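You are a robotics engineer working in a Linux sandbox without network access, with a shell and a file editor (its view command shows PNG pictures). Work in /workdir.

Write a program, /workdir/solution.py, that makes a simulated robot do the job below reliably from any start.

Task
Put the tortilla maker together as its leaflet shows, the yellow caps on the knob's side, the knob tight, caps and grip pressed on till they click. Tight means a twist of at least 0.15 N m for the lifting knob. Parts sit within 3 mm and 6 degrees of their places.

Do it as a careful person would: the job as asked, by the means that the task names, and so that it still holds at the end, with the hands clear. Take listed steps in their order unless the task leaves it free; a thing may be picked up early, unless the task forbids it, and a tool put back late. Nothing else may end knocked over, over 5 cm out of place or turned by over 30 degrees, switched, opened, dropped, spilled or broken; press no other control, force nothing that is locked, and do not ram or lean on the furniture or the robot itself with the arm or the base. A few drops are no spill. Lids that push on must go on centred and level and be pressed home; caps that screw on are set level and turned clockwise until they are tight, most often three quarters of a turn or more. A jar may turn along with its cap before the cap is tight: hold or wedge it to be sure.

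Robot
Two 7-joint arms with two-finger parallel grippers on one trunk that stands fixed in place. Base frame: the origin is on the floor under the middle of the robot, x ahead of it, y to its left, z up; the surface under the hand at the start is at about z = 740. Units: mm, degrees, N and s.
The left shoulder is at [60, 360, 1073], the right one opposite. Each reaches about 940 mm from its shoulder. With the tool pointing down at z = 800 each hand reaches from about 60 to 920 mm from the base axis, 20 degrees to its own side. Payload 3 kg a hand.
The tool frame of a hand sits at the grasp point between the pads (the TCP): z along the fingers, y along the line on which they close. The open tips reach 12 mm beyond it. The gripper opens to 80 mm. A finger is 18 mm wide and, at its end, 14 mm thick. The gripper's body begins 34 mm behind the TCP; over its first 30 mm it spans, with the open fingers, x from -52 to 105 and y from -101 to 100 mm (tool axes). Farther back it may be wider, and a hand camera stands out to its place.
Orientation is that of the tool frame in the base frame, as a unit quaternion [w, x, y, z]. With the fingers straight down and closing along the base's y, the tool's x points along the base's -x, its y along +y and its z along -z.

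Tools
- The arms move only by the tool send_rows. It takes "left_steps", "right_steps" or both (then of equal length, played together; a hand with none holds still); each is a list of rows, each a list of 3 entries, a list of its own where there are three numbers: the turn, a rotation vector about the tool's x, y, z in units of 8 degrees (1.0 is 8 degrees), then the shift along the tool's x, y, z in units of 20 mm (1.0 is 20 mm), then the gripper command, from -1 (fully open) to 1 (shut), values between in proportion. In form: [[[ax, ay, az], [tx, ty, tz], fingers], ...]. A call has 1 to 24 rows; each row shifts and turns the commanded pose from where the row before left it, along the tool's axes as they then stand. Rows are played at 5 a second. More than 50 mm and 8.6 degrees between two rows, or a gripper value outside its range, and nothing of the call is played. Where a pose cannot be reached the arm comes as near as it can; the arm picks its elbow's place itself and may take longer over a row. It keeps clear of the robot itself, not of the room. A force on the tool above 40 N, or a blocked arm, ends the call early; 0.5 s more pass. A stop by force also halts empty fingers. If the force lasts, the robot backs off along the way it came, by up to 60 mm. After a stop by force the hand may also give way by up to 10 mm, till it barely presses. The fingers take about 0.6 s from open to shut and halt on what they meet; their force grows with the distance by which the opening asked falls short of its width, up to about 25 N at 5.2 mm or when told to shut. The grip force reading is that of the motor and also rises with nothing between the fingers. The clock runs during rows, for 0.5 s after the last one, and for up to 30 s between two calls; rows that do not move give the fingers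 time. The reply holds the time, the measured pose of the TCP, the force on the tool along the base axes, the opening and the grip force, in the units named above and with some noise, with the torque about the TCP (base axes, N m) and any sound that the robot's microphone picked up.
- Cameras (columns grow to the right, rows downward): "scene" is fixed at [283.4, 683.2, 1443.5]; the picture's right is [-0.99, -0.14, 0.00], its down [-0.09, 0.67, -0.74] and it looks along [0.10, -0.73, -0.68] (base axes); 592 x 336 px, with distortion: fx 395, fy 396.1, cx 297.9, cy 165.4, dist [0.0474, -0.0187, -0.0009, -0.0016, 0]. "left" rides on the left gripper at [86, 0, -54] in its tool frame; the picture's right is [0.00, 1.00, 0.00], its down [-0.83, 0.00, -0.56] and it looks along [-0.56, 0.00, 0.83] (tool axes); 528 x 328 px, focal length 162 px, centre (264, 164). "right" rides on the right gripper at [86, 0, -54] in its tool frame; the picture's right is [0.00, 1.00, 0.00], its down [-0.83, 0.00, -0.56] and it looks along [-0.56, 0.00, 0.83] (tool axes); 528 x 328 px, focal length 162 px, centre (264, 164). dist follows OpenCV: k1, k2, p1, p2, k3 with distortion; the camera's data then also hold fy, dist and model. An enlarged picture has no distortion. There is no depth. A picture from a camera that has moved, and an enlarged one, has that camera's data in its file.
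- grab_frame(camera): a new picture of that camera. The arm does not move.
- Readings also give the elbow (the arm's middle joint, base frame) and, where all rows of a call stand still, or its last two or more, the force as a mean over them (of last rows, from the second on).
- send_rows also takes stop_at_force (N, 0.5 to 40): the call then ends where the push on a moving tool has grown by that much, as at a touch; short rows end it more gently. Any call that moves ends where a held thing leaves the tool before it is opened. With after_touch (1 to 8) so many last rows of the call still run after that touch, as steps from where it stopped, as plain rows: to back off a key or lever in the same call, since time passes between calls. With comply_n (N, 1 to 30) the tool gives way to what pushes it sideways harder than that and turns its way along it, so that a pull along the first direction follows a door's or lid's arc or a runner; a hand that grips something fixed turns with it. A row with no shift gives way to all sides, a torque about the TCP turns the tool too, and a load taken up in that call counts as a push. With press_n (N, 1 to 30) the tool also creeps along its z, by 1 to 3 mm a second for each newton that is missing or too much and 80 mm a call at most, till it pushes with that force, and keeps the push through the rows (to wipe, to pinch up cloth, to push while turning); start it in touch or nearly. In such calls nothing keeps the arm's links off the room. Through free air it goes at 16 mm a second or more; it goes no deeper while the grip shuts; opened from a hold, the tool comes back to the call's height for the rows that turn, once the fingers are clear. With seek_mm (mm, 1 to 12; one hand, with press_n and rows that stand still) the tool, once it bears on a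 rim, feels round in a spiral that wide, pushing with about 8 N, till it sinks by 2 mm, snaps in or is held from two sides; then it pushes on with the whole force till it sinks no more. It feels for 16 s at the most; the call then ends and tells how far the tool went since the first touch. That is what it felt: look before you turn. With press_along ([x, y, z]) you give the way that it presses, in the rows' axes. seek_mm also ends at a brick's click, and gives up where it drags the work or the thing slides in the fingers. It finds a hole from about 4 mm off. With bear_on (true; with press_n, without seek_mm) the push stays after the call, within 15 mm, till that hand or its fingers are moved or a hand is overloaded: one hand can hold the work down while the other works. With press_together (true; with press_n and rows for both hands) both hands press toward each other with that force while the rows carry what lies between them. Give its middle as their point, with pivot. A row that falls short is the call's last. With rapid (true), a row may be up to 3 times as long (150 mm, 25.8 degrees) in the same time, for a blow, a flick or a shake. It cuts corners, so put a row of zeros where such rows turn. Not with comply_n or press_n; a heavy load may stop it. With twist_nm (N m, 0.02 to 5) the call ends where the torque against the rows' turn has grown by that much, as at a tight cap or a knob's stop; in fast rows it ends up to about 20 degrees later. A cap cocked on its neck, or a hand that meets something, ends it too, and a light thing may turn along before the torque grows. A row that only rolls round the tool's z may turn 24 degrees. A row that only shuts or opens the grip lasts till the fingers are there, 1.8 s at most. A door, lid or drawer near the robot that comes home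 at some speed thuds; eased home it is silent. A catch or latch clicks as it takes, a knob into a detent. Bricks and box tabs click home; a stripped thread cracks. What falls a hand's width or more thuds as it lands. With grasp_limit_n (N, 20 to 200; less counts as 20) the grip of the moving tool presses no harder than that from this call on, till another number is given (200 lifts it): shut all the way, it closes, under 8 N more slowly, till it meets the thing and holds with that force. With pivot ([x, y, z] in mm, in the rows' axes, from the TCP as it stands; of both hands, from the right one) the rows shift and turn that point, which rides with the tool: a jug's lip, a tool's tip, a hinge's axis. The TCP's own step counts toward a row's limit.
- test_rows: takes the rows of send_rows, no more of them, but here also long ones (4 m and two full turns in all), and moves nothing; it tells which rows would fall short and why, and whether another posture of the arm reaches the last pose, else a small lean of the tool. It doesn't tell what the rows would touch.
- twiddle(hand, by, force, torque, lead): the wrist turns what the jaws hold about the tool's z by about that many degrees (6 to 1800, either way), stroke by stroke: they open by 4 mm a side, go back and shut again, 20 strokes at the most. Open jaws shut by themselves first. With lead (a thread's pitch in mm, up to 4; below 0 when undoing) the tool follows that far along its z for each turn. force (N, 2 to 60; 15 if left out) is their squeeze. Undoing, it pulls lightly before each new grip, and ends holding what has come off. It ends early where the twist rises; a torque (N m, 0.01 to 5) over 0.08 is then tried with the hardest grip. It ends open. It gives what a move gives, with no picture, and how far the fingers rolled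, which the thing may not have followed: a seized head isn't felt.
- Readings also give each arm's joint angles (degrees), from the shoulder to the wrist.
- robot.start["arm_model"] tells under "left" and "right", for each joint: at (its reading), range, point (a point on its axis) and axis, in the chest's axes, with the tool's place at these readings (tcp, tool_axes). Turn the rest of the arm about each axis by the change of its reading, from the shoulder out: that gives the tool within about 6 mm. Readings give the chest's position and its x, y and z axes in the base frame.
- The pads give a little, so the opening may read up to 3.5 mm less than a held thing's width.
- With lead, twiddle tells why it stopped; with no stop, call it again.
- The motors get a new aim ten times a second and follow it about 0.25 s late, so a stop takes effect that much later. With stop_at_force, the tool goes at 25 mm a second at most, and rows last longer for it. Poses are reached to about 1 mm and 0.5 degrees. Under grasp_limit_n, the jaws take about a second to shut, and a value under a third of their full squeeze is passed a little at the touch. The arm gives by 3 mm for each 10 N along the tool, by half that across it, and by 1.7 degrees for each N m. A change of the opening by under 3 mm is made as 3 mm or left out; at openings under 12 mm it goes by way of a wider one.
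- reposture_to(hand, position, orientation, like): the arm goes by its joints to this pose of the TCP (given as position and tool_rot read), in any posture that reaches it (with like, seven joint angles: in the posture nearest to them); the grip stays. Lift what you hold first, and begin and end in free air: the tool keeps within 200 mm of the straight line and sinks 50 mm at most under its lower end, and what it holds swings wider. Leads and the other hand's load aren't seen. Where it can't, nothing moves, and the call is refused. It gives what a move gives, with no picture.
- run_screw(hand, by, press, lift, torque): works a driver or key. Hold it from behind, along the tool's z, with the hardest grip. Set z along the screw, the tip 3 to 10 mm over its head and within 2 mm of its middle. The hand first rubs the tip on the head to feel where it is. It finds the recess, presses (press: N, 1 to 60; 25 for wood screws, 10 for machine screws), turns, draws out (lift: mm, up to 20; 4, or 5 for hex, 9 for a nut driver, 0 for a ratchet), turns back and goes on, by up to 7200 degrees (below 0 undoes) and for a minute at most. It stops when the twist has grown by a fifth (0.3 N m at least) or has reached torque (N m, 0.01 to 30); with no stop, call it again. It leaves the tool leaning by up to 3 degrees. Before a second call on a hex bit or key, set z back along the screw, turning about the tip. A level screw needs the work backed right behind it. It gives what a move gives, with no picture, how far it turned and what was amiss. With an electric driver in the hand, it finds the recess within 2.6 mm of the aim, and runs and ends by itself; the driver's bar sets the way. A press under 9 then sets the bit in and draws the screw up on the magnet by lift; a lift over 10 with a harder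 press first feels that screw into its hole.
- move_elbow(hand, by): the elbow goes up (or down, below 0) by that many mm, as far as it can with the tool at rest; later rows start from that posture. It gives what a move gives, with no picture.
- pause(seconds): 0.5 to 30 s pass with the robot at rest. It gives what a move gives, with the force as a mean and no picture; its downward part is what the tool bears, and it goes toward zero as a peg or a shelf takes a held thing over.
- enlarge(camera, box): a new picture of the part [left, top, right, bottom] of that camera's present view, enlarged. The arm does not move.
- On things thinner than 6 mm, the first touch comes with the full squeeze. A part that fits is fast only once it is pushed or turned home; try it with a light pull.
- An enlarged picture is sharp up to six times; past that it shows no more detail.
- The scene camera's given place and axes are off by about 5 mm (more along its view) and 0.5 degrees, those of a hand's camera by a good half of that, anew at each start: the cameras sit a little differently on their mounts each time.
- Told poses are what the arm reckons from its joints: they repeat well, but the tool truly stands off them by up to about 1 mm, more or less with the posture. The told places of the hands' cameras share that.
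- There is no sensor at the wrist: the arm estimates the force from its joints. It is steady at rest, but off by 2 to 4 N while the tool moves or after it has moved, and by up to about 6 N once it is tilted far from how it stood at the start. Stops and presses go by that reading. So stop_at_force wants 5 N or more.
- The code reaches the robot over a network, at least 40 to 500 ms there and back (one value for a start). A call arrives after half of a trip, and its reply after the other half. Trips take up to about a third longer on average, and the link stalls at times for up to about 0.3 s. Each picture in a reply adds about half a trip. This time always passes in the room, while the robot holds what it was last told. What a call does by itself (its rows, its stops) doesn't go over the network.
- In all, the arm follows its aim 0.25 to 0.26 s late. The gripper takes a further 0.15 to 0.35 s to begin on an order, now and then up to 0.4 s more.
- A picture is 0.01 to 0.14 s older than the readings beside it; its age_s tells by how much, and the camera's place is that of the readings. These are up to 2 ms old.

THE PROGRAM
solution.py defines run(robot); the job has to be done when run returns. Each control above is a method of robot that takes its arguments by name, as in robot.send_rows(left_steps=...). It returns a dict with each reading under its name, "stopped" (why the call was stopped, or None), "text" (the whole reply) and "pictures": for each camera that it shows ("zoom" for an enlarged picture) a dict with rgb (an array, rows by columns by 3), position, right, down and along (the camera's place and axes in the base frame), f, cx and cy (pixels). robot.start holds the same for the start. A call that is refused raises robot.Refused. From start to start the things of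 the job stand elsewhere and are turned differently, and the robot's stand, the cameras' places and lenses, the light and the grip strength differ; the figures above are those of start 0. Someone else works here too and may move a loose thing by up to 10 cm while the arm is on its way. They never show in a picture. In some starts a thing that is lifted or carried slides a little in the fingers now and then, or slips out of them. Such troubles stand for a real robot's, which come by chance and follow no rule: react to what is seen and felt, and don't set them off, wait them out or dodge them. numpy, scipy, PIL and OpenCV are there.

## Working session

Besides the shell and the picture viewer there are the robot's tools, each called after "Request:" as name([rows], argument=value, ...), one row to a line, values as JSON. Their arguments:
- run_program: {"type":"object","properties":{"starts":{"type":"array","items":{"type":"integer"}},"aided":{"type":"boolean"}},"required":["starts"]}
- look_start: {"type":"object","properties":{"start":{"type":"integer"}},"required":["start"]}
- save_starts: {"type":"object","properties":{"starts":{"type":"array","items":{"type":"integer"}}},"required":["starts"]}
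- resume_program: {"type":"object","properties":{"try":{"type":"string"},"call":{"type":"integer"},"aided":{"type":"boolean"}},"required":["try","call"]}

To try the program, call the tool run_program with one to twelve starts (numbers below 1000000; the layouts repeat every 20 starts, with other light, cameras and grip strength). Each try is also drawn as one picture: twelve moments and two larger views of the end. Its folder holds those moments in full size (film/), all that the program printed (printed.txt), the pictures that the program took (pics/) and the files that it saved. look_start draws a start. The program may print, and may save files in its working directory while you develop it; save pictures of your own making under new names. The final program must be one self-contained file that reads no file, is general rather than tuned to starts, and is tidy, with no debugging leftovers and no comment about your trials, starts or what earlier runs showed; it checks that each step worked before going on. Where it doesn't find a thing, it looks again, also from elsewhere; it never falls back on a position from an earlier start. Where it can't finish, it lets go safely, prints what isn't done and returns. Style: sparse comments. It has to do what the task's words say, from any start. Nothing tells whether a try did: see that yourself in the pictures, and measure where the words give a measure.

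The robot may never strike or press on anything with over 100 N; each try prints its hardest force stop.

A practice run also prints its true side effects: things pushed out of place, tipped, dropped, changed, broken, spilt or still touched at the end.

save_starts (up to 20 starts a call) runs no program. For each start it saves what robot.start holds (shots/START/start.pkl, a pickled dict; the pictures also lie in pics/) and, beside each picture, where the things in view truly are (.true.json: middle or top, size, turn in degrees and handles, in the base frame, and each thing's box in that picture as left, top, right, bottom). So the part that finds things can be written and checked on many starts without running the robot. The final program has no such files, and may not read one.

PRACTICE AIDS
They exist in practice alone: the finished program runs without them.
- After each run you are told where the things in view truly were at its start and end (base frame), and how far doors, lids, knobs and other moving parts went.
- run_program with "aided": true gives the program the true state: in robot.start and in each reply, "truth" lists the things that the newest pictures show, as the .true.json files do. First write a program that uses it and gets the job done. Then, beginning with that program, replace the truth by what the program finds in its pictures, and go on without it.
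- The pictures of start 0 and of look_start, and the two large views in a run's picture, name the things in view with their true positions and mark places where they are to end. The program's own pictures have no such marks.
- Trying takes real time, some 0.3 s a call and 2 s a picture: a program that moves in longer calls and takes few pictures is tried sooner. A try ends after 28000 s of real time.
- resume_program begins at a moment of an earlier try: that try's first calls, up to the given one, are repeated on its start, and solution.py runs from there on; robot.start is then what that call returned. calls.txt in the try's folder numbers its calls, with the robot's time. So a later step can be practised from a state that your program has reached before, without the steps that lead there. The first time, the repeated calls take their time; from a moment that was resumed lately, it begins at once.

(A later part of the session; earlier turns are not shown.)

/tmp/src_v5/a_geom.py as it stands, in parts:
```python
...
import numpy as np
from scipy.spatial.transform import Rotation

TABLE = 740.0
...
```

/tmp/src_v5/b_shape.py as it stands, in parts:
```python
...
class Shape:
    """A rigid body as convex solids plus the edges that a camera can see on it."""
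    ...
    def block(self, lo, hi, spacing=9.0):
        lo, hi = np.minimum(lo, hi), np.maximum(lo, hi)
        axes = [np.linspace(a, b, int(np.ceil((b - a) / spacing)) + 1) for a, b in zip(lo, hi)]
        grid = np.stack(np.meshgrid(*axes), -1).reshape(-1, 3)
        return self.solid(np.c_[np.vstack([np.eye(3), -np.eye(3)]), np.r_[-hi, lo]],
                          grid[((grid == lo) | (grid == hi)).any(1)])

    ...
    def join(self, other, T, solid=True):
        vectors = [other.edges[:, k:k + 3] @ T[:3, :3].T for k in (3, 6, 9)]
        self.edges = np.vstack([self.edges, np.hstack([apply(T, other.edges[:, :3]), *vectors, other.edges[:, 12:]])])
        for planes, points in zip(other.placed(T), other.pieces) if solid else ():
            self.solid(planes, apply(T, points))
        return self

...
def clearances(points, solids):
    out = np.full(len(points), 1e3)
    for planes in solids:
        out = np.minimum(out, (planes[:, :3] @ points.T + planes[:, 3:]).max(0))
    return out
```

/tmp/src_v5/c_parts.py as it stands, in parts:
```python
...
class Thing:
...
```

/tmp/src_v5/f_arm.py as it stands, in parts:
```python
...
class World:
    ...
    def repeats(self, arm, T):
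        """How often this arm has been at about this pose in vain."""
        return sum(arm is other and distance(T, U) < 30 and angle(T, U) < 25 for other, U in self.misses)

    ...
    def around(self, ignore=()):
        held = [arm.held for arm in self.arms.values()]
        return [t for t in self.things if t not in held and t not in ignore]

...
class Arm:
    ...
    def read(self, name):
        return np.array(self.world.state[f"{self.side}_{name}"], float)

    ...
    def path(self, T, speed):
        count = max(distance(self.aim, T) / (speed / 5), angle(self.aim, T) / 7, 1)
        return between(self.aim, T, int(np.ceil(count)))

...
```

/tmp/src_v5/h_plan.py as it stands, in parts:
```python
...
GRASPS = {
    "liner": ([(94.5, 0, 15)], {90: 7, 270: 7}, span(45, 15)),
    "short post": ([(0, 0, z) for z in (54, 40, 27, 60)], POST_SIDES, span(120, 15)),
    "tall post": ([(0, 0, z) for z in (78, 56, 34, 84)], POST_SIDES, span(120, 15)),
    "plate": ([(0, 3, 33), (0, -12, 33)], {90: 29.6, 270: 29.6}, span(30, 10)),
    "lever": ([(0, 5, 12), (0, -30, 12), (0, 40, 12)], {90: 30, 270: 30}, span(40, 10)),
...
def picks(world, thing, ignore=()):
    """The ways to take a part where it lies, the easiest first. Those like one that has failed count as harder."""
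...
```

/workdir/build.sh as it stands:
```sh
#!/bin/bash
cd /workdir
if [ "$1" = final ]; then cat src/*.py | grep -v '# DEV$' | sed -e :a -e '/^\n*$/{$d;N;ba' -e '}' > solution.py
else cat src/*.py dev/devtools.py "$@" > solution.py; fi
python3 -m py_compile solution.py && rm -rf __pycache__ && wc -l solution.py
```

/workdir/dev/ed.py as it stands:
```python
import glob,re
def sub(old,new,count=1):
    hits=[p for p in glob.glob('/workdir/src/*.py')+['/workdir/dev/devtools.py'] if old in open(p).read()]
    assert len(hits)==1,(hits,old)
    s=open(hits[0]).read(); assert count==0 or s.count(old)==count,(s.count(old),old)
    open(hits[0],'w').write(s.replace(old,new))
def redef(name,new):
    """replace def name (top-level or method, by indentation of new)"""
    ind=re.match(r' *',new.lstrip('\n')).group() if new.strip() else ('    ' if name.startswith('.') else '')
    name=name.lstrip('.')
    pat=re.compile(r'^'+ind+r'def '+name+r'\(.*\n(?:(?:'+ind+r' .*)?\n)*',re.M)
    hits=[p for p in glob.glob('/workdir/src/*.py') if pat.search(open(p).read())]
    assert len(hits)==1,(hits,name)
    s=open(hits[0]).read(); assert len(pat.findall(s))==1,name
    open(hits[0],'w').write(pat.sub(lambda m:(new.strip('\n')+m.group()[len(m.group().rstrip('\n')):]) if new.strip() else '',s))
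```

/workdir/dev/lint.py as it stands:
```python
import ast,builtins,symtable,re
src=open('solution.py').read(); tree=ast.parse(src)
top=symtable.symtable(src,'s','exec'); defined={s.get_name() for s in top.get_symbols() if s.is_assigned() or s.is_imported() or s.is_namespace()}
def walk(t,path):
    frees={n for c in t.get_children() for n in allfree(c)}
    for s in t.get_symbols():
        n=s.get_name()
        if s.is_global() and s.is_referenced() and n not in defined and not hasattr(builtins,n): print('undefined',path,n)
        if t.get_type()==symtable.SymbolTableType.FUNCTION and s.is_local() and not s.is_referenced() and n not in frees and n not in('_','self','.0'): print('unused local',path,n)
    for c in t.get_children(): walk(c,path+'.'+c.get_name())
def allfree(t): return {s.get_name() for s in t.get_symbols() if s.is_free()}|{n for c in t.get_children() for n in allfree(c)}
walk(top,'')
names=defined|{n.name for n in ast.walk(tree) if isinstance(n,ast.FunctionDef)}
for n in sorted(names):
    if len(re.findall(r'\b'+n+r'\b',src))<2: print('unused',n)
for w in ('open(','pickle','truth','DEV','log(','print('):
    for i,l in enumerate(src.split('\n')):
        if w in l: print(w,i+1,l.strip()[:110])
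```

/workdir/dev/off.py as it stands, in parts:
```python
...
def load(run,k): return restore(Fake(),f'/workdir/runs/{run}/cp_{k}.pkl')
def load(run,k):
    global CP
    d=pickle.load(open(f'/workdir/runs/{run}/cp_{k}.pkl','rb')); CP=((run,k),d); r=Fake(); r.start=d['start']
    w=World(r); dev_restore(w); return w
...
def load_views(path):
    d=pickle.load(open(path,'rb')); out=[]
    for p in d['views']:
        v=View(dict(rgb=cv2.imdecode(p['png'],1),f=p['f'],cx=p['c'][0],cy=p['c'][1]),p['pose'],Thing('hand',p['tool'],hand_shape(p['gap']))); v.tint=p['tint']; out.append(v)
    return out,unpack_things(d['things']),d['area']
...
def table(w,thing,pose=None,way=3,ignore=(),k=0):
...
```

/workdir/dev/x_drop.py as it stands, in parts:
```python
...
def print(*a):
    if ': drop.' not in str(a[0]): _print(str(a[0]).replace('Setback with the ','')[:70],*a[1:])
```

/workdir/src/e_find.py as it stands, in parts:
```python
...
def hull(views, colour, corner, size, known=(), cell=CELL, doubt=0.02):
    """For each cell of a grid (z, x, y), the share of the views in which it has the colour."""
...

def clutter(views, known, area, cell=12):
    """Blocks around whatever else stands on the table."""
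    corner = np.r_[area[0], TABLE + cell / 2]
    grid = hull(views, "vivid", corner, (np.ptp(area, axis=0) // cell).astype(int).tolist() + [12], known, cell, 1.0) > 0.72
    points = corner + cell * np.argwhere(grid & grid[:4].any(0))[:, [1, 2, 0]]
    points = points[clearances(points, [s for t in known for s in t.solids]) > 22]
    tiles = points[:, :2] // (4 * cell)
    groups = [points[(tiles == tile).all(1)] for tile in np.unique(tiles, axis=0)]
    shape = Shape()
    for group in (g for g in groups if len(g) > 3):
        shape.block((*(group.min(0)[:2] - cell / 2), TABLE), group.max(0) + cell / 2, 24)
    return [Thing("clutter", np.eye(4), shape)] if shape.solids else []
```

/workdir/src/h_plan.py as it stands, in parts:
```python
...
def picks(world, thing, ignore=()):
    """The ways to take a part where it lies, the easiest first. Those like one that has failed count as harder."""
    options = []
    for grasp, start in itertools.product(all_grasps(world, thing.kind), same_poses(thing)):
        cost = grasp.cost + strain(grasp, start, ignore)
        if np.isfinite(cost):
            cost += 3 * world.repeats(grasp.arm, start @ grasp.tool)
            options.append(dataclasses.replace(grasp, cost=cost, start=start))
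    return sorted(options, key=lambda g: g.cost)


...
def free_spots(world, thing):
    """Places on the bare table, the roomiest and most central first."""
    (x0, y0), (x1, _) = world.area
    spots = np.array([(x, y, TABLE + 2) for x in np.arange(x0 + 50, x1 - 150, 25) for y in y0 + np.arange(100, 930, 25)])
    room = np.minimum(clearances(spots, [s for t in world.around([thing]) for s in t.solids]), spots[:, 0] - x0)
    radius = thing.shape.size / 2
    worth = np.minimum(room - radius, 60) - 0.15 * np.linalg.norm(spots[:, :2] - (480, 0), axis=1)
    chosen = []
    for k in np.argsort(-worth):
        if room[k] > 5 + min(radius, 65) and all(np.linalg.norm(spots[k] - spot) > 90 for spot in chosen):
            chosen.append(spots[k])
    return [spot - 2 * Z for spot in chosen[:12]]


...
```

```bash
cd /workdir && head -20 src/a_geom.py && grep -n "def block" -A22 src/b_shape.py && cat > /tmp/e.py <<'E'
from ed import *
redef('clutter','''def clutter(views, known, area, cell=12):
    """Blocks around whatever else stands on the table. Those at the area's left side are taken to go on beyond it."""
    corner = np.r_[area[0], TABLE + cell / 2]
    grid = hull(views, "vivid", corner, (np.ptp(area, axis=0) // cell).astype(int).tolist() + [12], known, cell, 1.0) > 0.72
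    points = corner + cell * np.argwhere(grid & grid[:4].any(0))[:, [1, 2, 0]]
    points = points[clearances(points, [s for t in known for s in t.solids]) > 22]
    _, tiles, counts = np.unique(points[:, :2] // (4 * cell) @ (1, 1000), return_inverse=True, return_counts=True)
    points, shape = points[counts[tiles] > 3], Shape()
    if not len(points):
        return []
    labels = fclusterdata(points[:, :2], 7 * cell, "distance")
    for group in (points[labels == label] for label in set(labels)):
        beyond = 200 * Y * (group[:, 1].max() > area[1, 1] - 3 * cell)
        shape.block((*(group.min(0)[:2] - cell / 2), TABLE), group.max(0) + cell / 2 + beyond, 24)
    return [Thing("clutter", np.eye(4), shape)]
''')
sub("y0 + np.arange(100, 930, 25)","y0 + np.arange(100, 880, 25)")
sub("from scipy.spatial.transform","from scipy.cluster.hierarchy import fclusterdata\nfrom scipy.spatial.transform")
E
PYTHONPATH=dev python3 /tmp/e.py; ls runs/070_start288 | grep -i "view" | head -3; cat > /tmp/t.py <<'E'
exec(open('dev/off.py').read())
import os
from multiprocessing import Pool
jobs={}
for d in sorted(glob.glob('runs/0[4-7]*_start*'),reverse=True):
    run=d.split('/')[1]; s=int(run.split('start')[1])%20
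    if s not in jobs and os.path.exists(d+'/cp_1.pkl') and glob.glob(d+'/views_*.pkl'): jobs[s]=run
def job(s):
    run=jobs[s]; w=load(run,1)
    f=sorted(glob.glob(f'runs/{run}/views_*.pkl'),key=lambda f:int(re.findall(r'\d+',f)[-1]))[0]
    views=load_views(f)[0]
    w.misses=[]
    near_=[t for t in w.things if t.kind in GRASPS and t.points[:,1].max()>w.area[0,1]+800]
    summ=lambda:[(t.kind[:5],len(p:=picks(w,t)),round(p[0].cost,1) if p else None) for t in near_]
    a=summ()
    w.things=[t for t in w.things if t.kind!='clutter']
    c=clutter(views,w.around(),w.area); w.things+=c
    return f"{s} {[ (p.min(0).round()[:2].astype(int).tolist(),p.max(0).round().astype(int).tolist()) for t in c for p in t.pieces]}\n    "+' '.join(f'{x[0]} {x[1]}/{x[2]}->{y[1]}/{y[2]}' for x,y in zip(a,summ()))
with Pool(4) as p: print('\n'.join(p.map(job,sorted(jobs))))
E
time python3 /tmp/t.py
```

```text
"""Assembles the tortilla maker with two arms, guided by the hand cameras and by touch."""
import dataclasses
import functools
import itertools

import cv2
import numpy as np
from scipy.spatial.transform import Rotation

TABLE = 740.0
X, Y, Z = np.eye(3)
HANDS = ("left", "right")
SIDE = {"left": 1, "right": -1}
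OTHER = {"left": "right", "right": "left"}


class Failed(Exception):
    """A step did not work."""


33:    def block(self, lo, hi, spacing=9.0):
34-        lo, hi = np.minimum(lo, hi), np.maximum(lo, hi)
35-        axes = [np.linspace(a, b, int(np.ceil((b - a) / spacing)) + 1) for a, b in zip(lo, hi)]
36-        grid = np.stack(np.meshgrid(*axes), -1).reshape(-1, 3)
37-        return self.solid(np.c_[np.vstack([np.eye(3), -np.eye(3)]), np.r_[-hi, lo]],
38-                          grid[((grid == lo) | (grid == hi)).any(1)])
39-
40-    def cage(self, lo, hi, radius=0.0, skip=()):
41-        """The edges of a block, but for those of the faces whose normals are in skip."""
42-        middle, half = np.add(lo, hi) / 2, np.subtract(hi, lo) / 2
43-        for k, s, t in itertools.product(range(3), (-1, 1), (-1, 1)):
44-            along, n1, n2 = np.eye(3)[k], s * np.eye(3)[k - 1], t * np.eye(3)[k - 2]
45-            if not any(max(n1 @ n, n2 @ n) > 0.5 for n in skip):
46-                c = middle + (n1 + n2) * (half - radius)
47-                self.line(c - along * half, c + along * half, n1, n2, radius)
48-        return self
49-
50-    def box(self, lo, hi, radius=0.0, skip=()):
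51-        return self.cage(lo, hi, radius, skip).block(lo, hi)
52-
53-    def sheet(self, lo, hi, sides):
54-        """A thin block, of whose two close edges on each side only the outer one counts."""
55-        middle, half = np.add(lo, hi) / 2, np.subtract(hi, lo) / 2
views_235.pkl
views_293.pkl
views_351.pkl
0 [([332, 470], [464, 706, 836])]
    lever 140/1.3->140/1.3 short 436/2.8->426/2.8
1 [([500, 470], [656, 706, 800])]
    lever 22/3.0->22/3.0 tall  286/1.0->286/1.0 tall  196/1.0->196/1.0
2 [([500, 470], [632, 706, 800])]
    lever 85/1.2->85/1.2 short 403/1.2->403/1.2
3 [([308, 422], [524, 706, 836])]
    lever 0/None->0/None tall  383/1.1->373/1.1
4 [([380, 474], [512, 710, 800])]
    lever 105/1.9->105/1.9 tall  290/1.0->285/1.0 short 477/2.3->477/2.3
5 [([508, 470], [640, 706, 812])]
    lever 62/1.2->62/1.2 tall  362/1.0->362/1.0
6 [([404, 470], [536, 706, 812])]
    lever 42/3.3->42/3.3 short 421/1.0->421/1.0 tall  271/1.0->271/1.0
7 [([508, 474], [652, 710, 800])]
    lever 60/2.6->60/2.6 tall  457/1.3->457/1.3 short 222/1.0->222/1.0
8 [([604, 470], [760, 706, 824])]
    lever 6/6.3->6/6.3 tall  348/1.0->345/1.0 short 135/1.1->134/1.1
9 [([548, 422], [788, 706, 836])]
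    lever 22/3.0->22/3.0 tall  228/1.0->179/1.0
10 [([356, 370], [584, 478, 824])]
    lever 155/1.2->155/1.2
11 [([404, 470], [572, 706, 836])]
    lever 86/1.3->86/1.3 tall  392/1.5->387/1.5
12 [([556, 422], [772, 706, 824])]
    lever 0/None->0/None short 252/1.0->226/1.1 tall  159/6.1->151/6.1
13 [([404, 422], [680, 706, 824])]
    lever 84/1.2->84/1.2 tall  473/1.5->469/1.5
14 [([404, 418], [680, 714, 824])]
    lever 80/1.2->70/1.3
15 [([496, 474], [652, 710, 812])]
    lever 74/1.2->74/1.2
16 [([508, 474], [652, 710, 800]), ([724, 486], [772, 710, 776])]
    lever 79/1.2->79/1.2
17 [([292, 470], [388, 706, 812])]
    lever 161/3.3->161/3.3 tall  279/1.0->279/1.0
18 [([500, 470], [656, 706, 800])]
    lever 35/3.0->35/3.0 short 233/1.0->233/1.0
19 [([304, 422], [580, 706, 836])]
    lever 26/4.0->26/4.0 short 182/2.5->180/2.5 tall  224/1.1->194/1.1
real	2m11.679s
user	4m5.632s
sys	0m1.455s
```

```bash
cd /workdir && cat > /tmp/e.py <<'E'
from ed import *
sub('''    """Blocks around whatever else stands on the table. Those at the area's left side are taken to go on beyond it."""
    corner = np.r_[area[0], TABLE + cell / 2]
    grid = hull(views, "vivid", corner, (np.ptp(area, axis=0) // cell).astype(int).tolist() + [12], known, cell, 1.0) > 0.72
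''','''    """Blocks around whatever else stands in the area or just left of it."""
    corner, size = np.r_[area[0], TABLE + cell / 2], (area[1] - area[0] + (0, 150)) // cell
    grid = hull(views, "vivid", corner, size.astype(int).tolist() + [12], known, cell, 1.0) > 0.72
''')
sub('''        beyond = 200 * Y * (group[:, 1].max() > area[1, 1] - 3 * cell)
''','')
sub(" + cell / 2 + beyond, 24)"," + cell / 2, 24)")
E
PYTHONPATH=dev python3 /tmp/e.py; time python3 /tmp/t.py
```

```text
0 [([704, 626], [716, 662, 812]), ([332, 470], [608, 662, 836])]
    lever 140/1.3->140/1.3 short 436/2.8->426/2.8
1 [([908, 638], [932, 662, 800]), ([500, 470], [776, 650, 836])]
    lever 22/3.0->22/3.0 tall  286/1.0->286/1.0 tall  196/1.0->175/1.0
2 [([500, 470], [812, 662, 824])]
    lever 85/1.2->85/1.2 short 403/1.2->397/1.2
3 [([704, 578], [740, 662, 812]), ([308, 422], [608, 662, 848])]
    lever 0/None->0/None tall  383/1.1->366/1.1
4 [([380, 474], [668, 654, 824])]
    lever 105/1.9->105/1.9 tall  290/1.0->197/1.0 short 477/2.3->471/2.3
5 [([508, 470], [784, 662, 812])]
    lever 62/1.2->62/1.2 tall  362/1.0->362/1.0
6 [([812, 638], [824, 662, 800]), ([404, 470], [716, 662, 824])]
    lever 42/3.3->42/3.3 short 421/1.0->408/1.0 tall  271/1.0->238/1.0
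7 [([508, 474], [784, 654, 812])]
    lever 60/2.6->60/2.6 tall  457/1.3->457/1.3 short 222/1.0->196/1.1
8 [([604, 470], [916, 662, 860])]
    lever 6/6.3->6/6.3 tall  348/1.0->335/1.0 short 135/1.1->118/1.1
9 [([956, 578], [992, 662, 812]), ([548, 422], [860, 662, 836])]
    lever 22/3.0->22/3.0 tall  228/1.0->179/1.0
10 [([764, 574], [788, 610, 788]), ([356, 370], [668, 658, 848])]
    lever 155/1.2->155/1.2
11 [([812, 638], [824, 662, 800]), ([404, 470], [716, 662, 836])]
    lever 86/1.3->86/1.3 tall  392/1.5->387/1.5
12 [([952, 578], [988, 626, 800]), ([556, 422], [856, 662, 884])]
    lever 0/None->0/None short 252/1.0->176/1.2 tall  159/6.1->133/6.1
13 [([812, 590], [836, 662, 800]), ([404, 422], [716, 662, 824])]
    lever 84/1.2->84/1.2 tall  473/1.5->469/1.5
14 [([812, 586], [836, 658, 800]), ([404, 418], [716, 658, 824])]
    lever 80/1.2->70/1.3
15 [([496, 474], [808, 654, 884])]
    lever 74/1.2->74/1.2
16 [([508, 474], [808, 654, 824])]
    lever 79/1.2->77/1.2
17 [([652, 638], [676, 662, 812]), ([292, 470], [532, 662, 836])]
    lever 161/3.3->161/3.3 tall  279/1.0->262/1.0
18 [([500, 470], [812, 650, 812])]
    lever 35/3.0->35/3.0 short 233/1.0->207/1.0
19 [([712, 590], [748, 662, 800]), ([304, 422], [616, 662, 848])]
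    lever 26/4.0->26/4.0 short 182/2.5->180/2.5 tall  224/1.1->134/1.1
real	1m57.387s
user	3m43.747s
sys	0m1.077s
```

```bash
cd /workdir && cat > /tmp/e.py <<'E'
from ed import *
sub("cost += 3 * world.repeats(grasp.arm, start @ grasp.tool)","cost += 3 * world.repeats(grasp.arm, start @ grasp.tool) ** 2")
E
PYTHONPATH=dev python3 /tmp/e.py; grep "^\[" runs/070_start297/log.txt | grep -v "align\|weak" | grep -B8 -A12 "FAILED" | cut -c1-230
```

```text
[182 275s r575] CHECKPOINT 4
[182 275s r583] take short post right [205.16 260.22 772.5 ] 3.14 [-180.    0.    0.]
[184 283s r589] REFUSED reposture_to it found no way there; nothing moved
[188 290s r595] inspect short post [(0.93, 152), (0.35, 166)] [0.01 0.4  0.  ] 0.42
[190 294s r597]   > send_rows right hand out of reach, approached as far as the arm can: row 1 (row 1: the arm would meet the robot's body; short by 5.0 mm and 
[190 294s r597] advance [  0.   0. -25.] moved [-0.5 -0.2 -0.4] left 24.60 [-0.1  0.8 -1.3] False
[191 298s r599] advance [  0.    0.  -24.6] moved [0.  0.1 0. ] left 24.60 [-0.2  0.8 -1.3] False
[191 298s r599] closed 38.10 0.0 [-0.2  0.8 -1.3]
[191 298s r599] FAILED Failed('the fingers missed the short post') 
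[191 298s r599] CHECKPOINT f191
[244 352s r660] follow_base 0.89 0.53 0.06
[244 352s r661] found ['short post'] short post [205.16 260.45 773.  ] 0.91
[244 352s r669] take short post right [205.16 260.45 772.5 ] 3.54 [127.28 127.28  -0.  ]
[246 362s r675] REFUSED reposture_to it found no way there; nothing moved
[251 372s r683] inspect short post [(0.92, 117), (0.4, 141)] [-0.06  0.25  0.  ] 0.02
[253 376s r685] advance [ -0.   0. -25.] moved [ -0.1   0.5 -25. ] left -0.00 [-1.5 -0.3  0. ] False
[254 377s r687] closed 20.10 43.0 [-1.4 -0.3  0.2]
[273 407s r771]   > send_rows stopped in row 12 (right hand): the force on the tool changed by as much as was asked;  now lies on the row's line, as far along a
[273 407s r771] advance [ -0.  -0. -23.] moved [  0.    0.6 -19.8] left 3.20 [0.4 0.  1.2] True
[279 413s r777] check short post 0.93 [ 0.2   0.61 -0.71] [-1.05 -0.05 -0.19]
[279 413s r777] CHECKPOINT 5
```

```bash
cd /workdir && ./build.sh final && python3 dev/lint.py | grep -v "unused local"; cp solution.py dev/final_v6.py; diff dev/final_v5.py dev/final_v6.py | grep -c "^[<>]"; python3 -c "import solution"
```

```text
2409 solution.py
log( 428 return -np.diff(np.log(self.smooth + 3), axis=2)
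log( 501 image = cv2.GaussianBlur(np.log(view.smooth + 25), (0, 0), max(sigma, 0.5))
print( 2395 print(f"Setback with {name}: {error}.")
print( 2404 print(f"Not done: {', '.join(step[0] for step in todo)}.")
print( 2409 print(f"The hands are not clear yet: {error}.")
48
```

Request:
run_program(starts=[310,340,341,342,343,344,345,347,348,349,352,359])

```text
start 310: the program ran to its end; ended at 1336 s after 1057 calls; force stops 0; side effects: none; picture: runs/075_start310/film.png
truly, at the start (base frame, mm): tortilla maker base middle [530.0, -171.0, 752.0], turned -94.0 degrees; press liner middle [620.0, -393.0, 751.0], turned 101.0 degrees; short press post middle [323.0, 11.0, 773.0], turned 37.0 degrees; short press post middle [322.0, 80.0, 773.0], turned 176.0 degrees; tall press post middle [328.0, -145.0, 785.0], turned -91.0 degrees; tall press post middle [347.0, -98.0, 785.0], turned -8.0 degrees; pressing plate middle [571.0, 45.0, 762.0], turned -81.0 degrees; press lever middle [574.0, 209.0, 751.0], turned -87.0 degrees; hinge pin middle [407.0, -352.0, 755.0], turned -1.0 degrees; hinge pin middle [447.0, -353.0, 755.0], turned -1.0 degrees; lifting knob middle [410.0, -549.0, 754.0], turned 168.0 degrees; pin cap middle [403.0, -443.0, 755.0], turned -2.0 degrees; pin cap middle [443.0, -444.0, 755.0], turned -2.0 degrees; lever grip middle [487.0, -393.0, 759.0], turned -2.0 degrees; pin rest middle [448.0, -392.0, 747.0], turned -92.0 degrees; tortilla maker leaflet middle [840.0, -32.0, 873.0], turned -86.0 degrees
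truly, at the end (base frame, mm): tortilla maker base middle [530.0, -170.0, 752.0], turned -94.0 degrees; press liner middle [529.0, -183.0, 771.0], turned -94.0 degrees; short press post middle [631.0, -202.0, 781.0], turned 86.0 degrees; short press post middle [634.0, -150.0, 781.0], turned 86.0 degrees; tall press post middle [429.0, -137.0, 793.0], turned -94.0 degrees; tall press post middle [425.0, -189.0, 793.0], turned 86.0 degrees; pressing plate middle [545.0, -170.0, 786.0], turned -94.0 degrees; press lever middle [545.0, -170.0, 820.0], turned -94.0 degrees; hinge pin middle [632.0, -173.0, 796.0], turned -4.0 degrees; hinge pin middle [428.0, -160.0, 820.0], turned -4.0 degrees; lifting knob middle [476.0, -221.0, 798.0], turned -85.0 degrees; pin cap middle [424.0, -209.0, 820.0], turned -4.0 degrees; pin cap middle [629.0, -221.0, 796.0], turned 177.0 degrees; lever grip middle [685.0, -179.0, 820.0], turned 87.0 degrees; red tape gun middle [505.0, 417.0, 769.0], turned 5.0 degrees
truly, parts that move: brown carton right bottom flap turns from 90 (shut) to 0 (open) degrees: -0 at the start, -0 to -0 on the way, -0 at the end; brown carton right wall turns from 90 (shut) to 0 (open) degrees: 2 at the start, 2 to 2 on the way, 2 at the end
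Setback with the plate: the plate does not go between the posts.

start 340: the program ran to its end; ended at 1534 s after 1042 calls; force stops 0; side effects: none; picture: runs/075_start340/film.png
truly, at the start (base frame, mm): tortilla maker base middle [455.0, -65.0, 752.0], turned -90.0 degrees; press liner middle [485.0, -307.0, 751.0], turned 86.0 degrees; short press post middle [302.0, 307.0, 773.0], turned 173.0 degrees; short press post middle [275.0, -84.0, 773.0], turned 129.0 degrees; tall press post middle [257.0, 96.0, 785.0], turned -10.0 degrees; tall press post middle [672.0, 70.0, 785.0], turned -20.0 degrees; pressing plate middle [496.0, 143.0, 762.0], turned -90.0 degrees; press lever middle [542.0, 279.0, 751.0], turned -100.0 degrees; hinge pin middle [283.0, -242.0, 755.0], turned -4.0 degrees; hinge pin middle [323.0, -245.0, 755.0], turned -4.0 degrees; lifting knob middle [332.0, -429.0, 754.0], turned 81.0 degrees; pin cap middle [274.0, -332.0, 755.0], turned -5.0 degrees; pin cap middle [314.0, -335.0, 755.0], turned -5.0 degrees; lever grip middle [361.0, -287.0, 759.0], turned -5.0 degrees; post holder middle [330.0, 147.0, 750.0], turned -90.0 degrees; tortilla maker leaflet middle [804.0, -41.0, 873.0], turned -91.0 degrees
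truly, at the end (base frame, mm): tortilla maker base middle [455.0, -65.0, 752.0], turned -90.0 degrees; press liner middle [455.0, -79.0, 771.0], turned -90.0 degrees; short press post middle [558.0, -91.0, 781.0], turned -90.0 degrees; short press post middle [558.0, -39.0, 781.0], turned 90.0 degrees; tall press post middle [352.0, -91.0, 793.0], turned 90.0 degrees; tall press post middle [352.0, -38.0, 793.0], turned -90.0 degrees; pressing plate middle [470.0, -64.0, 786.0], turned -90.0 degrees; press lever middle [470.0, -64.0, 820.0], turned -90.0 degrees; hinge pin middle [557.0, -62.0, 796.0], turned 0.0 degrees; hinge pin middle [352.0, -61.0, 820.0], turned 180.0 degrees; lifting knob middle [404.0, -119.0, 798.0], turned 169.0 degrees; pin cap middle [557.0, -111.0, 796.0], turned 178.0 degrees; pin cap middle [352.0, -110.0, 820.0], turned 179.0 degrees; lever grip middle [610.0, -64.0, 820.0], turned 90.0 degrees
Setback with straightening the plate: the right arm did not arrive (stopped in row 1 (right hand): the force on the tool changed by as much as was asked; the commanded pose now lies on the row's line, as far along as the tool got).

start 341: the program ran to its end; ended at 1096 s after 850 calls; force stops 0; side effects: none; picture: runs/075_start341/film.png
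truly, at the start (base frame, mm): tortilla maker base middle [703.0, -71.0, 752.0], turned -97.0 degrees; press liner middle [879.0, -352.0, 751.0], turned -105.0 degrees; short press post middle [523.0, -80.0, 773.0], turned 35.0 degrees; short press post middle [472.0, 45.0, 773.0], turned 105.0 degrees; tall press post middle [619.0, 296.0, 785.0], turned 85.0 degrees; tall press post middle [702.0, 348.0, 785.0], turned -140.0 degrees; pressing plate middle [712.0, 155.0, 762.0], turned -91.0 degrees; press lever middle [797.0, 273.0, 751.0], turned -90.0 degrees; hinge pin middle [555.0, -251.0, 755.0], turned -31.0 degrees; hinge pin middle [589.0, -272.0, 755.0], turned -31.0 degrees; lifting knob middle [546.0, -482.0, 754.0], turned -113.0 degrees; pin cap middle [506.0, -327.0, 755.0], turned -32.0 degrees; pin cap middle [540.0, -349.0, 755.0], turned -32.0 degrees; lever grip middle [604.0, -327.0, 759.0], turned -32.0 degrees; post holder middle [530.0, 147.0, 750.0], turned -90.0 degrees; pin rest middle [570.0, -306.0, 747.0], turned -122.0 degrees
truly, at the end (base frame, mm): tortilla maker base middle [635.0, -70.0, 752.0], turned -98.0 degrees; press liner middle [634.0, -83.0, 771.0], turned -98.0 degrees; short press post middle [734.0, -111.0, 781.0], turned -98.0 degrees; short press post middle [741.0, -59.0, 781.0], turned 82.0 degrees; tall press post middle [529.0, -81.0, 793.0], turned -98.0 degrees; tall press post middle [537.0, -30.0, 793.0], turned 82.0 degrees; pressing plate middle [651.0, -72.0, 786.0], turned -98.0 degrees; press lever middle [650.0, -72.0, 820.0], turned -98.0 degrees; hinge pin middle [738.0, -82.0, 796.0], turned -8.0 degrees; hinge pin middle [534.0, -52.0, 820.0], turned 172.0 degrees; lifting knob middle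 [578.0, -117.0, 798.0], turned -9.0 degrees; pin cap middle [527.0, -100.0, 820.0], turned -8.0 degrees; pin cap middle [731.0, -130.0, 796.0], turned 172.0 degrees; lever grip middle [789.0, -93.0, 820.0], turned 82.0 degrees

start 342: the program ran to its end; ended at 1530 s after 986 calls; force stops 0; side effects: none; picture: runs/075_start342/film.png
truly, at the start (base frame, mm): tortilla maker base middle [665.0, -51.0, 752.0], turned -90.0 degrees; press liner middle [768.0, -261.0, 751.0], turned -85.0 degrees; short press post middle [483.0, 287.0, 773.0], turned 69.0 degrees; short press post middle [447.0, 193.0, 773.0], turned 173.0 degrees; tall press post middle [850.0, 9.0, 785.0], turned -162.0 degrees; tall press post middle [481.0, -119.0, 785.0], turned -23.0 degrees; pressing plate middle [736.0, 155.0, 762.0], turned -97.0 degrees; press lever middle [712.0, 310.0, 751.0], turned -93.0 degrees; hinge pin middle [518.0, -257.0, 755.0], turned -2.0 degrees; hinge pin middle [558.0, -259.0, 755.0], turned -2.0 degrees; lifting knob middle [529.0, -454.0, 754.0], turned 6.0 degrees; pin cap middle [513.0, -347.0, 755.0], turned -3.0 degrees; pin cap middle [553.0, -349.0, 755.0], turned -3.0 degrees; lever grip middle [598.0, -299.0, 759.0], turned -2.0 degrees; pin rest middle [558.0, -297.0, 747.0], turned -93.0 degrees; post holder middle [530.0, 147.0, 750.0], turned -90.0 degrees
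truly, at the end (base frame, mm): tortilla maker base middle [635.0, -53.0, 752.0], turned -90.0 degrees; press liner middle [636.0, -67.0, 771.0], turned -89.0 degrees; short press post middle [738.0, -26.0, 781.0], turned -89.0 degrees; short press post middle [738.0, -78.0, 781.0], turned -90.0 degrees; tall press post middle [532.0, -80.0, 793.0], turned 90.0 degrees; tall press post middle [532.0, -28.0, 793.0], turned 90.0 degrees; pressing plate middle [651.0, -53.0, 786.0], turned -89.0 degrees; press lever middle [650.0, -52.0, 820.0], turned -89.0 degrees; hinge pin middle [738.0, -50.0, 796.0], turned 0.0 degrees; hinge pin middle [532.0, -51.0, 820.0], turned -180.0 degrees; lifting knob middle [586.0, -109.0, 798.0], turned 101.0 degrees; pin cap middle [533.0, -99.0, 820.0], turned 0.0 degrees; pin cap middle [739.0, -98.0, 796.0], turned -179.0 degrees; lever grip middle [790.0, -51.0, 820.0], turned 91.0 degrees
Setback with the plate's pin: the left arm did not arrive (stopped in row 1 (left hand): the force on the tool changed by as much as was asked; the commanded pose now lies on the row's line, as far along as the tool got).

start 343: the program ran to its end; ended at 1155 s after 861 calls; force stops 0; side effects: none; picture: runs/075_start343/film.png
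truly, at the start (base frame, mm): tortilla maker base middle [429.0, -115.0, 752.0], turned -95.0 degrees; press liner middle [553.0, -341.0, 751.0], turned 90.0 degrees; short press post middle [324.0, 47.0, 777.0], turned 178.0 degrees; short press post middle [289.0, 115.0, 773.0], turned 21.0 degrees; tall press post middle [270.0, 198.0, 785.0], turned 125.0 degrees; tall press post middle [485.0, 291.0, 785.0], turned 91.0 degrees; pressing plate middle [503.0, 116.0, 762.0], turned -89.0 degrees; press lever middle [514.0, 230.0, 751.0], turned -90.0 degrees; hinge pin middle [337.0, -296.0, 755.0], turned 1.0 degrees; hinge pin middle [377.0, -296.0, 755.0], turned 1.0 degrees; lifting knob middle [273.0, -441.0, 754.0], turned 70.0 degrees; pin cap middle [336.0, -387.0, 755.0], turned 0.0 degrees; pin cap middle [376.0, -386.0, 755.0], turned 0.0 degrees; lever grip middle [418.0, -334.0, 759.0], turned 0.0 degrees; tortilla maker leaflet middle [763.0, -129.0, 873.0], turned -96.0 degrees; pin rest middle [379.0, -334.0, 747.0], turned -90.0 degrees
truly, at the end (base frame, mm): tortilla maker base middle [428.0, -114.0, 752.0], turned -95.0 degrees; press liner middle [427.0, -128.0, 771.0], turned -95.0 degrees; short press post middle [533.0, -98.0, 781.0], turned -95.0 degrees; short press post middle [528.0, -150.0, 781.0], turned -96.0 degrees; tall press post middle [323.0, -131.0, 793.0], turned 84.0 degrees; tall press post middle [328.0, -79.0, 793.0], turned 84.0 degrees; pressing plate middle [443.0, -116.0, 786.0], turned -96.0 degrees; press lever middle [443.0, -116.0, 820.0], turned -95.0 degrees; hinge pin middle [326.0, -102.0, 820.0], turned 175.0 degrees; hinge pin middle [531.0, -122.0, 796.0], turned 176.0 degrees; lifting knob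 middle [372.0, -164.0, 798.0], turned -89.0 degrees; pin cap middle [321.0, -150.0, 820.0], turned 175.0 degrees; pin cap middle [526.0, -170.0, 797.0], turned -6.0 degrees; lever grip middle [582.0, -129.0, 820.0], turned 85.0 degrees; red tape gun middle [455.0, 467.0, 769.0], turned 5.0 degrees

start 344: the program ran to its end; ended at 1780 s after 1236 calls; force stops 0; side effects: none; picture: runs/075_start344/film.png
truly, at the start (base frame, mm): tortilla maker base middle [537.0, -55.0, 752.0], turned -91.0 degrees; press liner middle [606.0, -281.0, 751.0], turned 0.0 degrees; short press post middle [377.0, -66.0, 773.0], turned 67.0 degrees; short press post middle [341.0, 308.0, 773.0], turned 114.0 degrees; tall press post middle [364.0, -18.0, 785.0], turned 12.0 degrees; tall press post middle [609.0, 403.0, 785.0], turned -69.0 degrees; pressing plate middle [540.0, 142.0, 762.0], turned -94.0 degrees; press lever middle [614.0, 280.0, 751.0], turned -82.0 degrees; hinge pin middle [382.0, -294.0, 755.0], turned -13.0 degrees; hinge pin middle [421.0, -304.0, 755.0], turned -13.0 degrees; lifting knob middle [614.0, -420.0, 754.0], turned 85.0 degrees; pin cap middle [359.0, -382.0, 755.0], turned -14.0 degrees; pin cap middle [398.0, -392.0, 755.0], turned -14.0 degrees; lever grip middle [452.0, -351.0, 759.0], turned -14.0 degrees; pin rest middle [413.0, -342.0, 747.0], turned -104.0 degrees; post holder middle [380.0, 147.0, 750.0], turned -90.0 degrees
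truly, at the end (base frame, mm): tortilla maker base middle [537.0, -54.0, 752.0], turned -91.0 degrees; press liner middle [536.0, -68.0, 771.0], turned -91.0 degrees; short press post middle [640.0, -30.0, 781.0], turned 89.0 degrees; short press post middle [639.0, -82.0, 781.0], turned 89.0 degrees; tall press post middle [434.0, -78.0, 793.0], turned 89.0 degrees; tall press post middle [435.0, -26.0, 793.0], turned 89.0 degrees; pressing plate middle [552.0, -55.0, 786.0], turned -91.0 degrees; press lever middle [553.0, -55.0, 820.0], turned -91.0 degrees; hinge pin middle [639.0, -54.0, 796.0], turned 180.0 degrees; hinge pin middle [434.0, -49.0, 820.0], turned 179.0 degrees; lifting knob middle [485.0, -108.0, 798.0], turned 164.0 degrees; pin cap middle [433.0, -98.0, 820.0], turned -1.0 degrees; pin cap middle [639.0, -102.0, 797.0], turned -2.0 degrees; lever grip middle [692.0, -58.0, 820.0], turned 89.0 degrees
Setback with the liner: the liner slipped out of the fingers.
Setback with the liner: something has been moved.
Setback with the plate: the plate does not go between the posts.
Setback with the second cap: the cap did not click.

start 345: the program ran to its end; ended at 1557 s after 1079 calls; force stops 0; side effects: none; picture: runs/075_start345/film.png
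truly, at the start (base frame, mm): tortilla maker base middle [727.0, -55.0, 752.0], turned 90.0 degrees; press liner middle [755.0, -258.0, 751.0], turned 153.0 degrees; short press post middle [602.0, 132.0, 755.0], turned -98.0 degrees; short press post middle [484.0, -81.0, 773.0], turned -72.0 degrees; tall press post middle [537.0, -81.0, 785.0], turned -28.0 degrees; tall press post middle [621.0, 284.0, 785.0], turned 9.0 degrees; pressing plate middle [744.0, 137.0, 762.0], turned -87.0 degrees; press lever middle [796.0, 298.0, 751.0], turned -83.0 degrees; hinge pin middle [492.0, -253.0, 755.0], turned 12.0 degrees; hinge pin middle [531.0, -245.0, 755.0], turned 12.0 degrees; lifting knob middle [668.0, -405.0, 754.0], turned 125.0 degrees; pin cap middle [509.0, -342.0, 755.0], turned 12.0 degrees; pin cap middle [548.0, -333.0, 755.0], turned 12.0 degrees; lever grip middle [579.0, -274.0, 759.0], turned 12.0 degrees; post holder middle [523.0, 129.0, 750.0], turned -104.0 degrees; pin rest middle [541.0, -282.0, 747.0], turned -78.0 degrees
truly, at the end (base frame, mm): tortilla maker base middle [633.0, -51.0, 752.0], turned 93.0 degrees; press liner middle [634.0, -38.0, 771.0], turned 93.0 degrees; short press post middle [532.0, -82.0, 781.0], turned 93.0 degrees; short press post middle [529.0, -30.0, 781.0], turned 93.0 degrees; tall press post middle [737.0, -72.0, 793.0], turned 92.0 degrees; tall press post middle [735.0, -20.0, 793.0], turned -87.0 degrees; pressing plate middle [618.0, -52.0, 786.0], turned 93.0 degrees; press lever middle [618.0, -52.0, 820.0], turned 93.0 degrees; hinge pin middle [531.0, -58.0, 796.0], turned -177.0 degrees; hinge pin middle [736.0, -49.0, 820.0], turned 3.0 degrees; lifting knob middle [681.0, 7.0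, 798.0], turned -131.0 degrees; pin cap middle [528.0, -10.0, 796.0], turned 3.0 degrees; pin cap middle [734.0, 0.0, 820.0], turned 3.0 degrees; lever grip middle [479.0, -59.0, 820.0], turned 93.0 degrees
Setback with the liner: something has been moved.

start 347: the program ran to its end; ended at 1240 s after 996 calls; force stops 1, the hardest at 40 N; side effects: none; picture: runs/075_start347/film.png
truly, at the start (base frame, mm): tortilla maker base middle [654.0, -82.0, 752.0], turned -83.0 degrees; press liner middle [735.0, -284.0, 751.0], turned -90.0 degrees; short press post middle [476.0, -142.0, 773.0], turned 66.0 degrees; short press post middle [617.0, 383.0, 773.0], turned 30.0 degrees; tall press post middle [450.0, 287.0, 785.0], turned 23.0 degrees; tall press post middle [451.0, 72.0, 785.0], turned 145.0 degrees; pressing plate middle [708.0, 144.0, 762.0], turned 177.0 degrees; press lever middle [747.0, 294.0, 751.0], turned -94.0 degrees; hinge pin middle [497.0, -306.0, 755.0], turned 17.0 degrees; hinge pin middle [536.0, -294.0, 755.0], turned 17.0 degrees; lifting knob middle [802.0, -403.0, 754.0], turned 39.0 degrees; pin cap middle [523.0, -393.0, 755.0], turned 17.0 degrees; pin cap middle [561.0, -381.0, 755.0], turned 17.0 degrees; lever grip middle [586.0, -319.0, 759.0], turned 17.0 degrees; pin rest middle [549.0, -331.0, 747.0], turned -73.0 degrees; post holder middle [530.0, 147.0, 750.0], turned -90.0 degrees
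truly, at the end (base frame, mm): tortilla maker base middle [636.0, -84.0, 752.0], turned -82.0 degrees; press liner middle [638.0, -98.0, 771.0], turned -82.0 degrees; short press post middle [734.0, -44.0, 781.0], turned -82.0 degrees; short press post middle [742.0, -96.0, 781.0], turned -82.0 degrees; tall press post middle [538.0, -124.0, 793.0], turned -82.0 degrees; tall press post middle [531.0, -73.0, 793.0], turned 98.0 degrees; pressing plate middle [651.0, -83.0, 786.0], turned -82.0 degrees; press lever middle [651.0, -82.0, 820.0], turned -82.0 degrees; hinge pin middle [737.0, -67.0, 796.0], turned 7.0 degrees; hinge pin middle [534.0, -96.0, 820.0], turned 8.0 degrees; lifting knob middle [593.0, -146.0, 798.0], turned 133.0 degrees; pin cap middle [540.0, -144.0, 820.0], turned -172.0 degrees; pin cap middle [744.0, -115.0, 796.0], turned -171.0 degrees; lever grip middle [790.0, -63.0, 820.0], turned -82.0 degrees
Setback with the plate: the plate does not go between the posts.

start 348: the program ran to its end; ended at 1380 s after 1042 calls; force stops 0; side effects: none; picture: runs/075_start348/film.png
truly, at the start (base frame, mm): tortilla maker base middle [746.0, -76.0, 752.0], turned -89.0 degrees; press liner middle [813.0, -342.0, 751.0], turned -90.0 degrees; short press post middle [560.0, -176.0, 773.0], turned 171.0 degrees; short press post middle [822.0, 328.0, 773.0], turned -142.0 degrees; tall press post middle [596.0, 301.0, 785.0], turned -58.0 degrees; tall press post middle [684.0, 141.0, 758.0], turned 3.0 degrees; pressing plate middle [832.0, 118.0, 762.0], turned -87.0 degrees; press lever middle [851.0, 273.0, 751.0], turned -91.0 degrees; hinge pin middle [624.0, -313.0, 755.0], turned 1.0 degrees; hinge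 pin middle [664.0, -312.0, 755.0], turned 1.0 degrees; lifting knob middle [922.0, -359.0, 754.0], turned 117.0 degrees; pin cap middle [624.0, -403.0, 755.0], turned 1.0 degrees; pin cap middle [664.0, -403.0, 755.0], turned 1.0 degrees; lever grip middle [705.0, -350.0, 759.0], turned 1.0 degrees; pin rest middle [666.0, -351.0, 747.0], turned -89.0 degrees; post holder middle [612.0, 134.0, 750.0], turned -98.0 degrees
truly, at the end (base frame, mm): 
Setback with the plate: the plate slipped out of the fingers.
Setback with the knob: the knob slipped out of the fingers.
Setback with the knob: no way to bring the knob to its place.
Setback with the knob: no way to bring the knob to its place.
Setback with the knob: no way to bring the knob to its place.
Setback with the knob: no way to bring the knob to its place.
Setback with the knob: no way to bring the knob to its place.
Setback with the knob: no way to bring the knob to its place.
Setback with the knob: no way to bring the knob to its place.
Setback with the knob: no way to bring the knob to its place.
Setback with the knob: no way to bring the knob to its place.
Setback with the knob: no way to bring the knob to its place.
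Setback with the knob: no way to bring the knob to its place.
Not done: the knob, straightening the plate, the lever, the lever's pin, the first cap, the second cap, the grip, straightening the lever.

start 349: the program ran to its end; ended at 1138 s after 932 calls; force stops 0; side effects: none; picture: runs/075_start349/film.png
truly, at the start (base frame, mm): tortilla maker base middle [751.0, -105.0, 752.0], turned -90.0 degrees; press liner middle [786.0, -290.0, 751.0], turned -175.0 degrees; short press post middle [534.0, -165.0, 773.0], turned -10.0 degrees; short press post middle [590.0, -132.0, 773.0], turned 142.0 degrees; tall press post middle [528.0, 38.0, 785.0], turned 155.0 degrees; tall press post middle [647.0, 328.0, 785.0], turned -77.0 degrees; pressing plate middle [764.0, 117.0, 762.0], turned -93.0 degrees; press lever middle [751.0, 235.0, 751.0], turned -89.0 degrees; hinge pin middle [539.0, -319.0, 755.0], turned 13.0 degrees; hinge pin middle [578.0, -310.0, 755.0], turned 13.0 degrees; lifting knob middle [833.0, -429.0, 754.0], turned 74.0 degrees; pin cap middle [558.0, -407.0, 755.0], turned 12.0 degrees; pin cap middle [597.0, -399.0, 755.0], turned 12.0 degrees; lever grip middle [627.0, -339.0, 759.0], turned 13.0 degrees; pin rest middle [588.0, -347.0, 747.0], turned -78.0 degrees; post holder middle [580.0, 97.0, 750.0], turned -90.0 degrees
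truly, at the end (base frame, mm): tortilla maker base middle [636.0, -105.0, 752.0], turned -89.0 degrees; press liner middle [637.0, -119.0, 771.0], turned -89.0 degrees; short press post middle [739.0, -78.0, 781.0], turned 91.0 degrees; short press post middle [740.0, -130.0, 781.0], turned -90.0 degrees; tall press post middle [533.0, -80.0, 793.0], turned 90.0 degrees; tall press post middle [534.0, -132.0, 793.0], turned -90.0 degrees; pressing plate middle [652.0, -105.0, 786.0], turned -90.0 degrees; press lever middle [653.0, -105.0, 820.0], turned -89.0 degrees; hinge pin middle [739.0, -102.0, 796.0], turned -180.0 degrees; hinge pin middle [534.0, -104.0, 820.0], turned 0.0 degrees; lifting knob middle [587.0, -160.0, 798.0], turned 140.0 degrees; pin cap middle [534.0, -152.0, 820.0], turned 0.0 degrees; pin cap middle [740.0, -150.0, 796.0], turned -180.0 degrees; lever grip middle [792.0, -103.0, 820.0], turned 91.0 degrees
Setback with the lever: the lever slipped out of the fingers.

start 352: the program ran to its end; ended at 1300 s after 906 calls; force stops 0; side effects: none; picture: runs/075_start352/film.png
truly, at the start (base frame, mm): tortilla maker base middle [714.0, -121.0, 752.0], turned -101.0 degrees; press liner middle [733.0, -350.0, 751.0], turned -68.0 degrees; short press post middle [526.0, -25.0, 773.0], turned -130.0 degrees; short press post middle [659.0, 305.0, 773.0], turned -150.0 degrees; tall press post middle [595.0, 26.0, 785.0], turned 140.0 degrees; tall press post middle [512.0, 264.0, 755.0], turned 1.0 degrees; pressing plate middle [762.0, 123.0, 762.0], turned -92.0 degrees; press lever middle [748.0, 237.0, 751.0], turned -90.0 degrees; hinge pin middle [516.0, -313.0, 755.0], turned 0.0 degrees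; hinge pin middle [556.0, -313.0, 755.0], turned 0.0 degrees; lifting knob middle [891.0, -438.0, 754.0], turned 46.0 degrees; pin cap middle [514.0, -403.0, 755.0], turned -1.0 degrees; pin cap middle [554.0, -404.0, 755.0], turned -1.0 degrees; lever grip middle [597.0, -352.0, 759.0], turned -1.0 degrees; pin rest middle [558.0, -352.0, 747.0], turned -91.0 degrees; post holder middle [535.0, 104.0, 750.0], turned -87.0 degrees
truly, at the end (base frame, mm): tortilla maker base middle [636.0, -119.0, 752.0], turned -103.0 degrees; press liner middle [634.0, -132.0, 771.0], turned -103.0 degrees; short press post middle [730.0, -167.0, 781.0], turned -103.0 degrees; short press post middle [742.0, -117.0, 781.0], turned 77.0 degrees; tall press post middle [541.0, -70.0, 793.0], turned -103.0 degrees; tall press post middle [529.0, -121.0, 793.0], turned 77.0 degrees; pressing plate middle [651.0, -123.0, 786.0], turned -103.0 degrees; press lever middle [651.0, -122.0, 820.0], turned -103.0 degrees; hinge pin middle [737.0, -140.0, 796.0], turned -13.0 degrees; hinge pin middle [536.0, -93.0, 820.0], turned -13.0 degrees; lifting knob middle [574.0, -161.0, 798.0], turned -97.0 degrees; pin cap middle [525.0, -140.0, 820.0], turned -13.0 degrees; pin cap middle [725.0, -187.0, 796.0], turned 167.0 degrees; lever grip middle [787.0, -154.0, 820.0], turned 77.0 degrees

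start 359: the program ran to its end; ended at 1192 s after 977 calls; force stops 0; side effects: none; picture: runs/075_start359/film.png
truly, at the start (base frame, mm): tortilla maker base middle [469.0, -113.0, 752.0], turned -92.0 degrees; press liner middle [649.0, -465.0, 751.0], turned -51.0 degrees; short press post middle [283.0, -45.0, 773.0], turned 99.0 degrees; short press post middle [516.0, 310.0, 773.0], turned -111.0 degrees; tall press post middle [297.0, -90.0, 785.0], turned -144.0 degrees; tall press post middle [502.0, 356.0, 785.0], turned 180.0 degrees; pressing plate middle [527.0, 113.0, 762.0], turned -82.0 degrees; press lever middle [508.0, 240.0, 751.0], turned -89.0 degrees; hinge pin middle [304.0, -316.0, 755.0], turned 3.0 degrees; hinge pin middle [344.0, -315.0, 755.0], turned 3.0 degrees; lifting knob middle [380.0, -533.0, 754.0], turned -107.0 degrees; pin cap middle [307.0, -407.0, 755.0], turned 2.0 degrees; pin cap middle [347.0, -405.0, 755.0], turned 2.0 degrees; lever grip middle [387.0, -351.0, 759.0], turned 2.0 degrees; pin rest middle [348.0, -353.0, 747.0], turned -88.0 degrees; post holder middle [330.0, 97.0, 750.0], turned -90.0 degrees
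truly, at the end (base frame, mm): tortilla maker base middle [469.0, -113.0, 752.0], turned -91.0 degrees; press liner middle [470.0, -127.0, 771.0], turned -92.0 degrees; short press post middle [572.0, -90.0, 781.0], turned 89.0 degrees; short press post middle [571.0, -142.0, 781.0], turned -91.0 degrees; tall press post middle [366.0, -137.0, 793.0], turned -91.0 degrees; tall press post middle [367.0, -84.0, 793.0], turned -92.0 degrees; pressing plate middle [484.0, -114.0, 786.0], turned -91.0 degrees; press lever middle [485.0, -113.0, 820.0], turned -92.0 degrees; hinge pin middle [571.0, -113.0, 796.0], turned -2.0 degrees; hinge pin middle [366.0, -108.0, 820.0], turned 178.0 degrees; lifting knob middle [417.0, -167.0, 798.0], turned -7.0 degrees; pin cap middle [365.0, -156.0, 820.0], turned 178.0 degrees; pin cap middle [570.0, -161.0, 797.0], turned 179.0 degrees; lever grip middle [624.0, -118.0, 820.0], turned 88.0 degrees; red tape gun middle [455.0, 467.0, 769.0], turned 5.0 degrees
Setback with the plate: the plate does not lie as it did.
```

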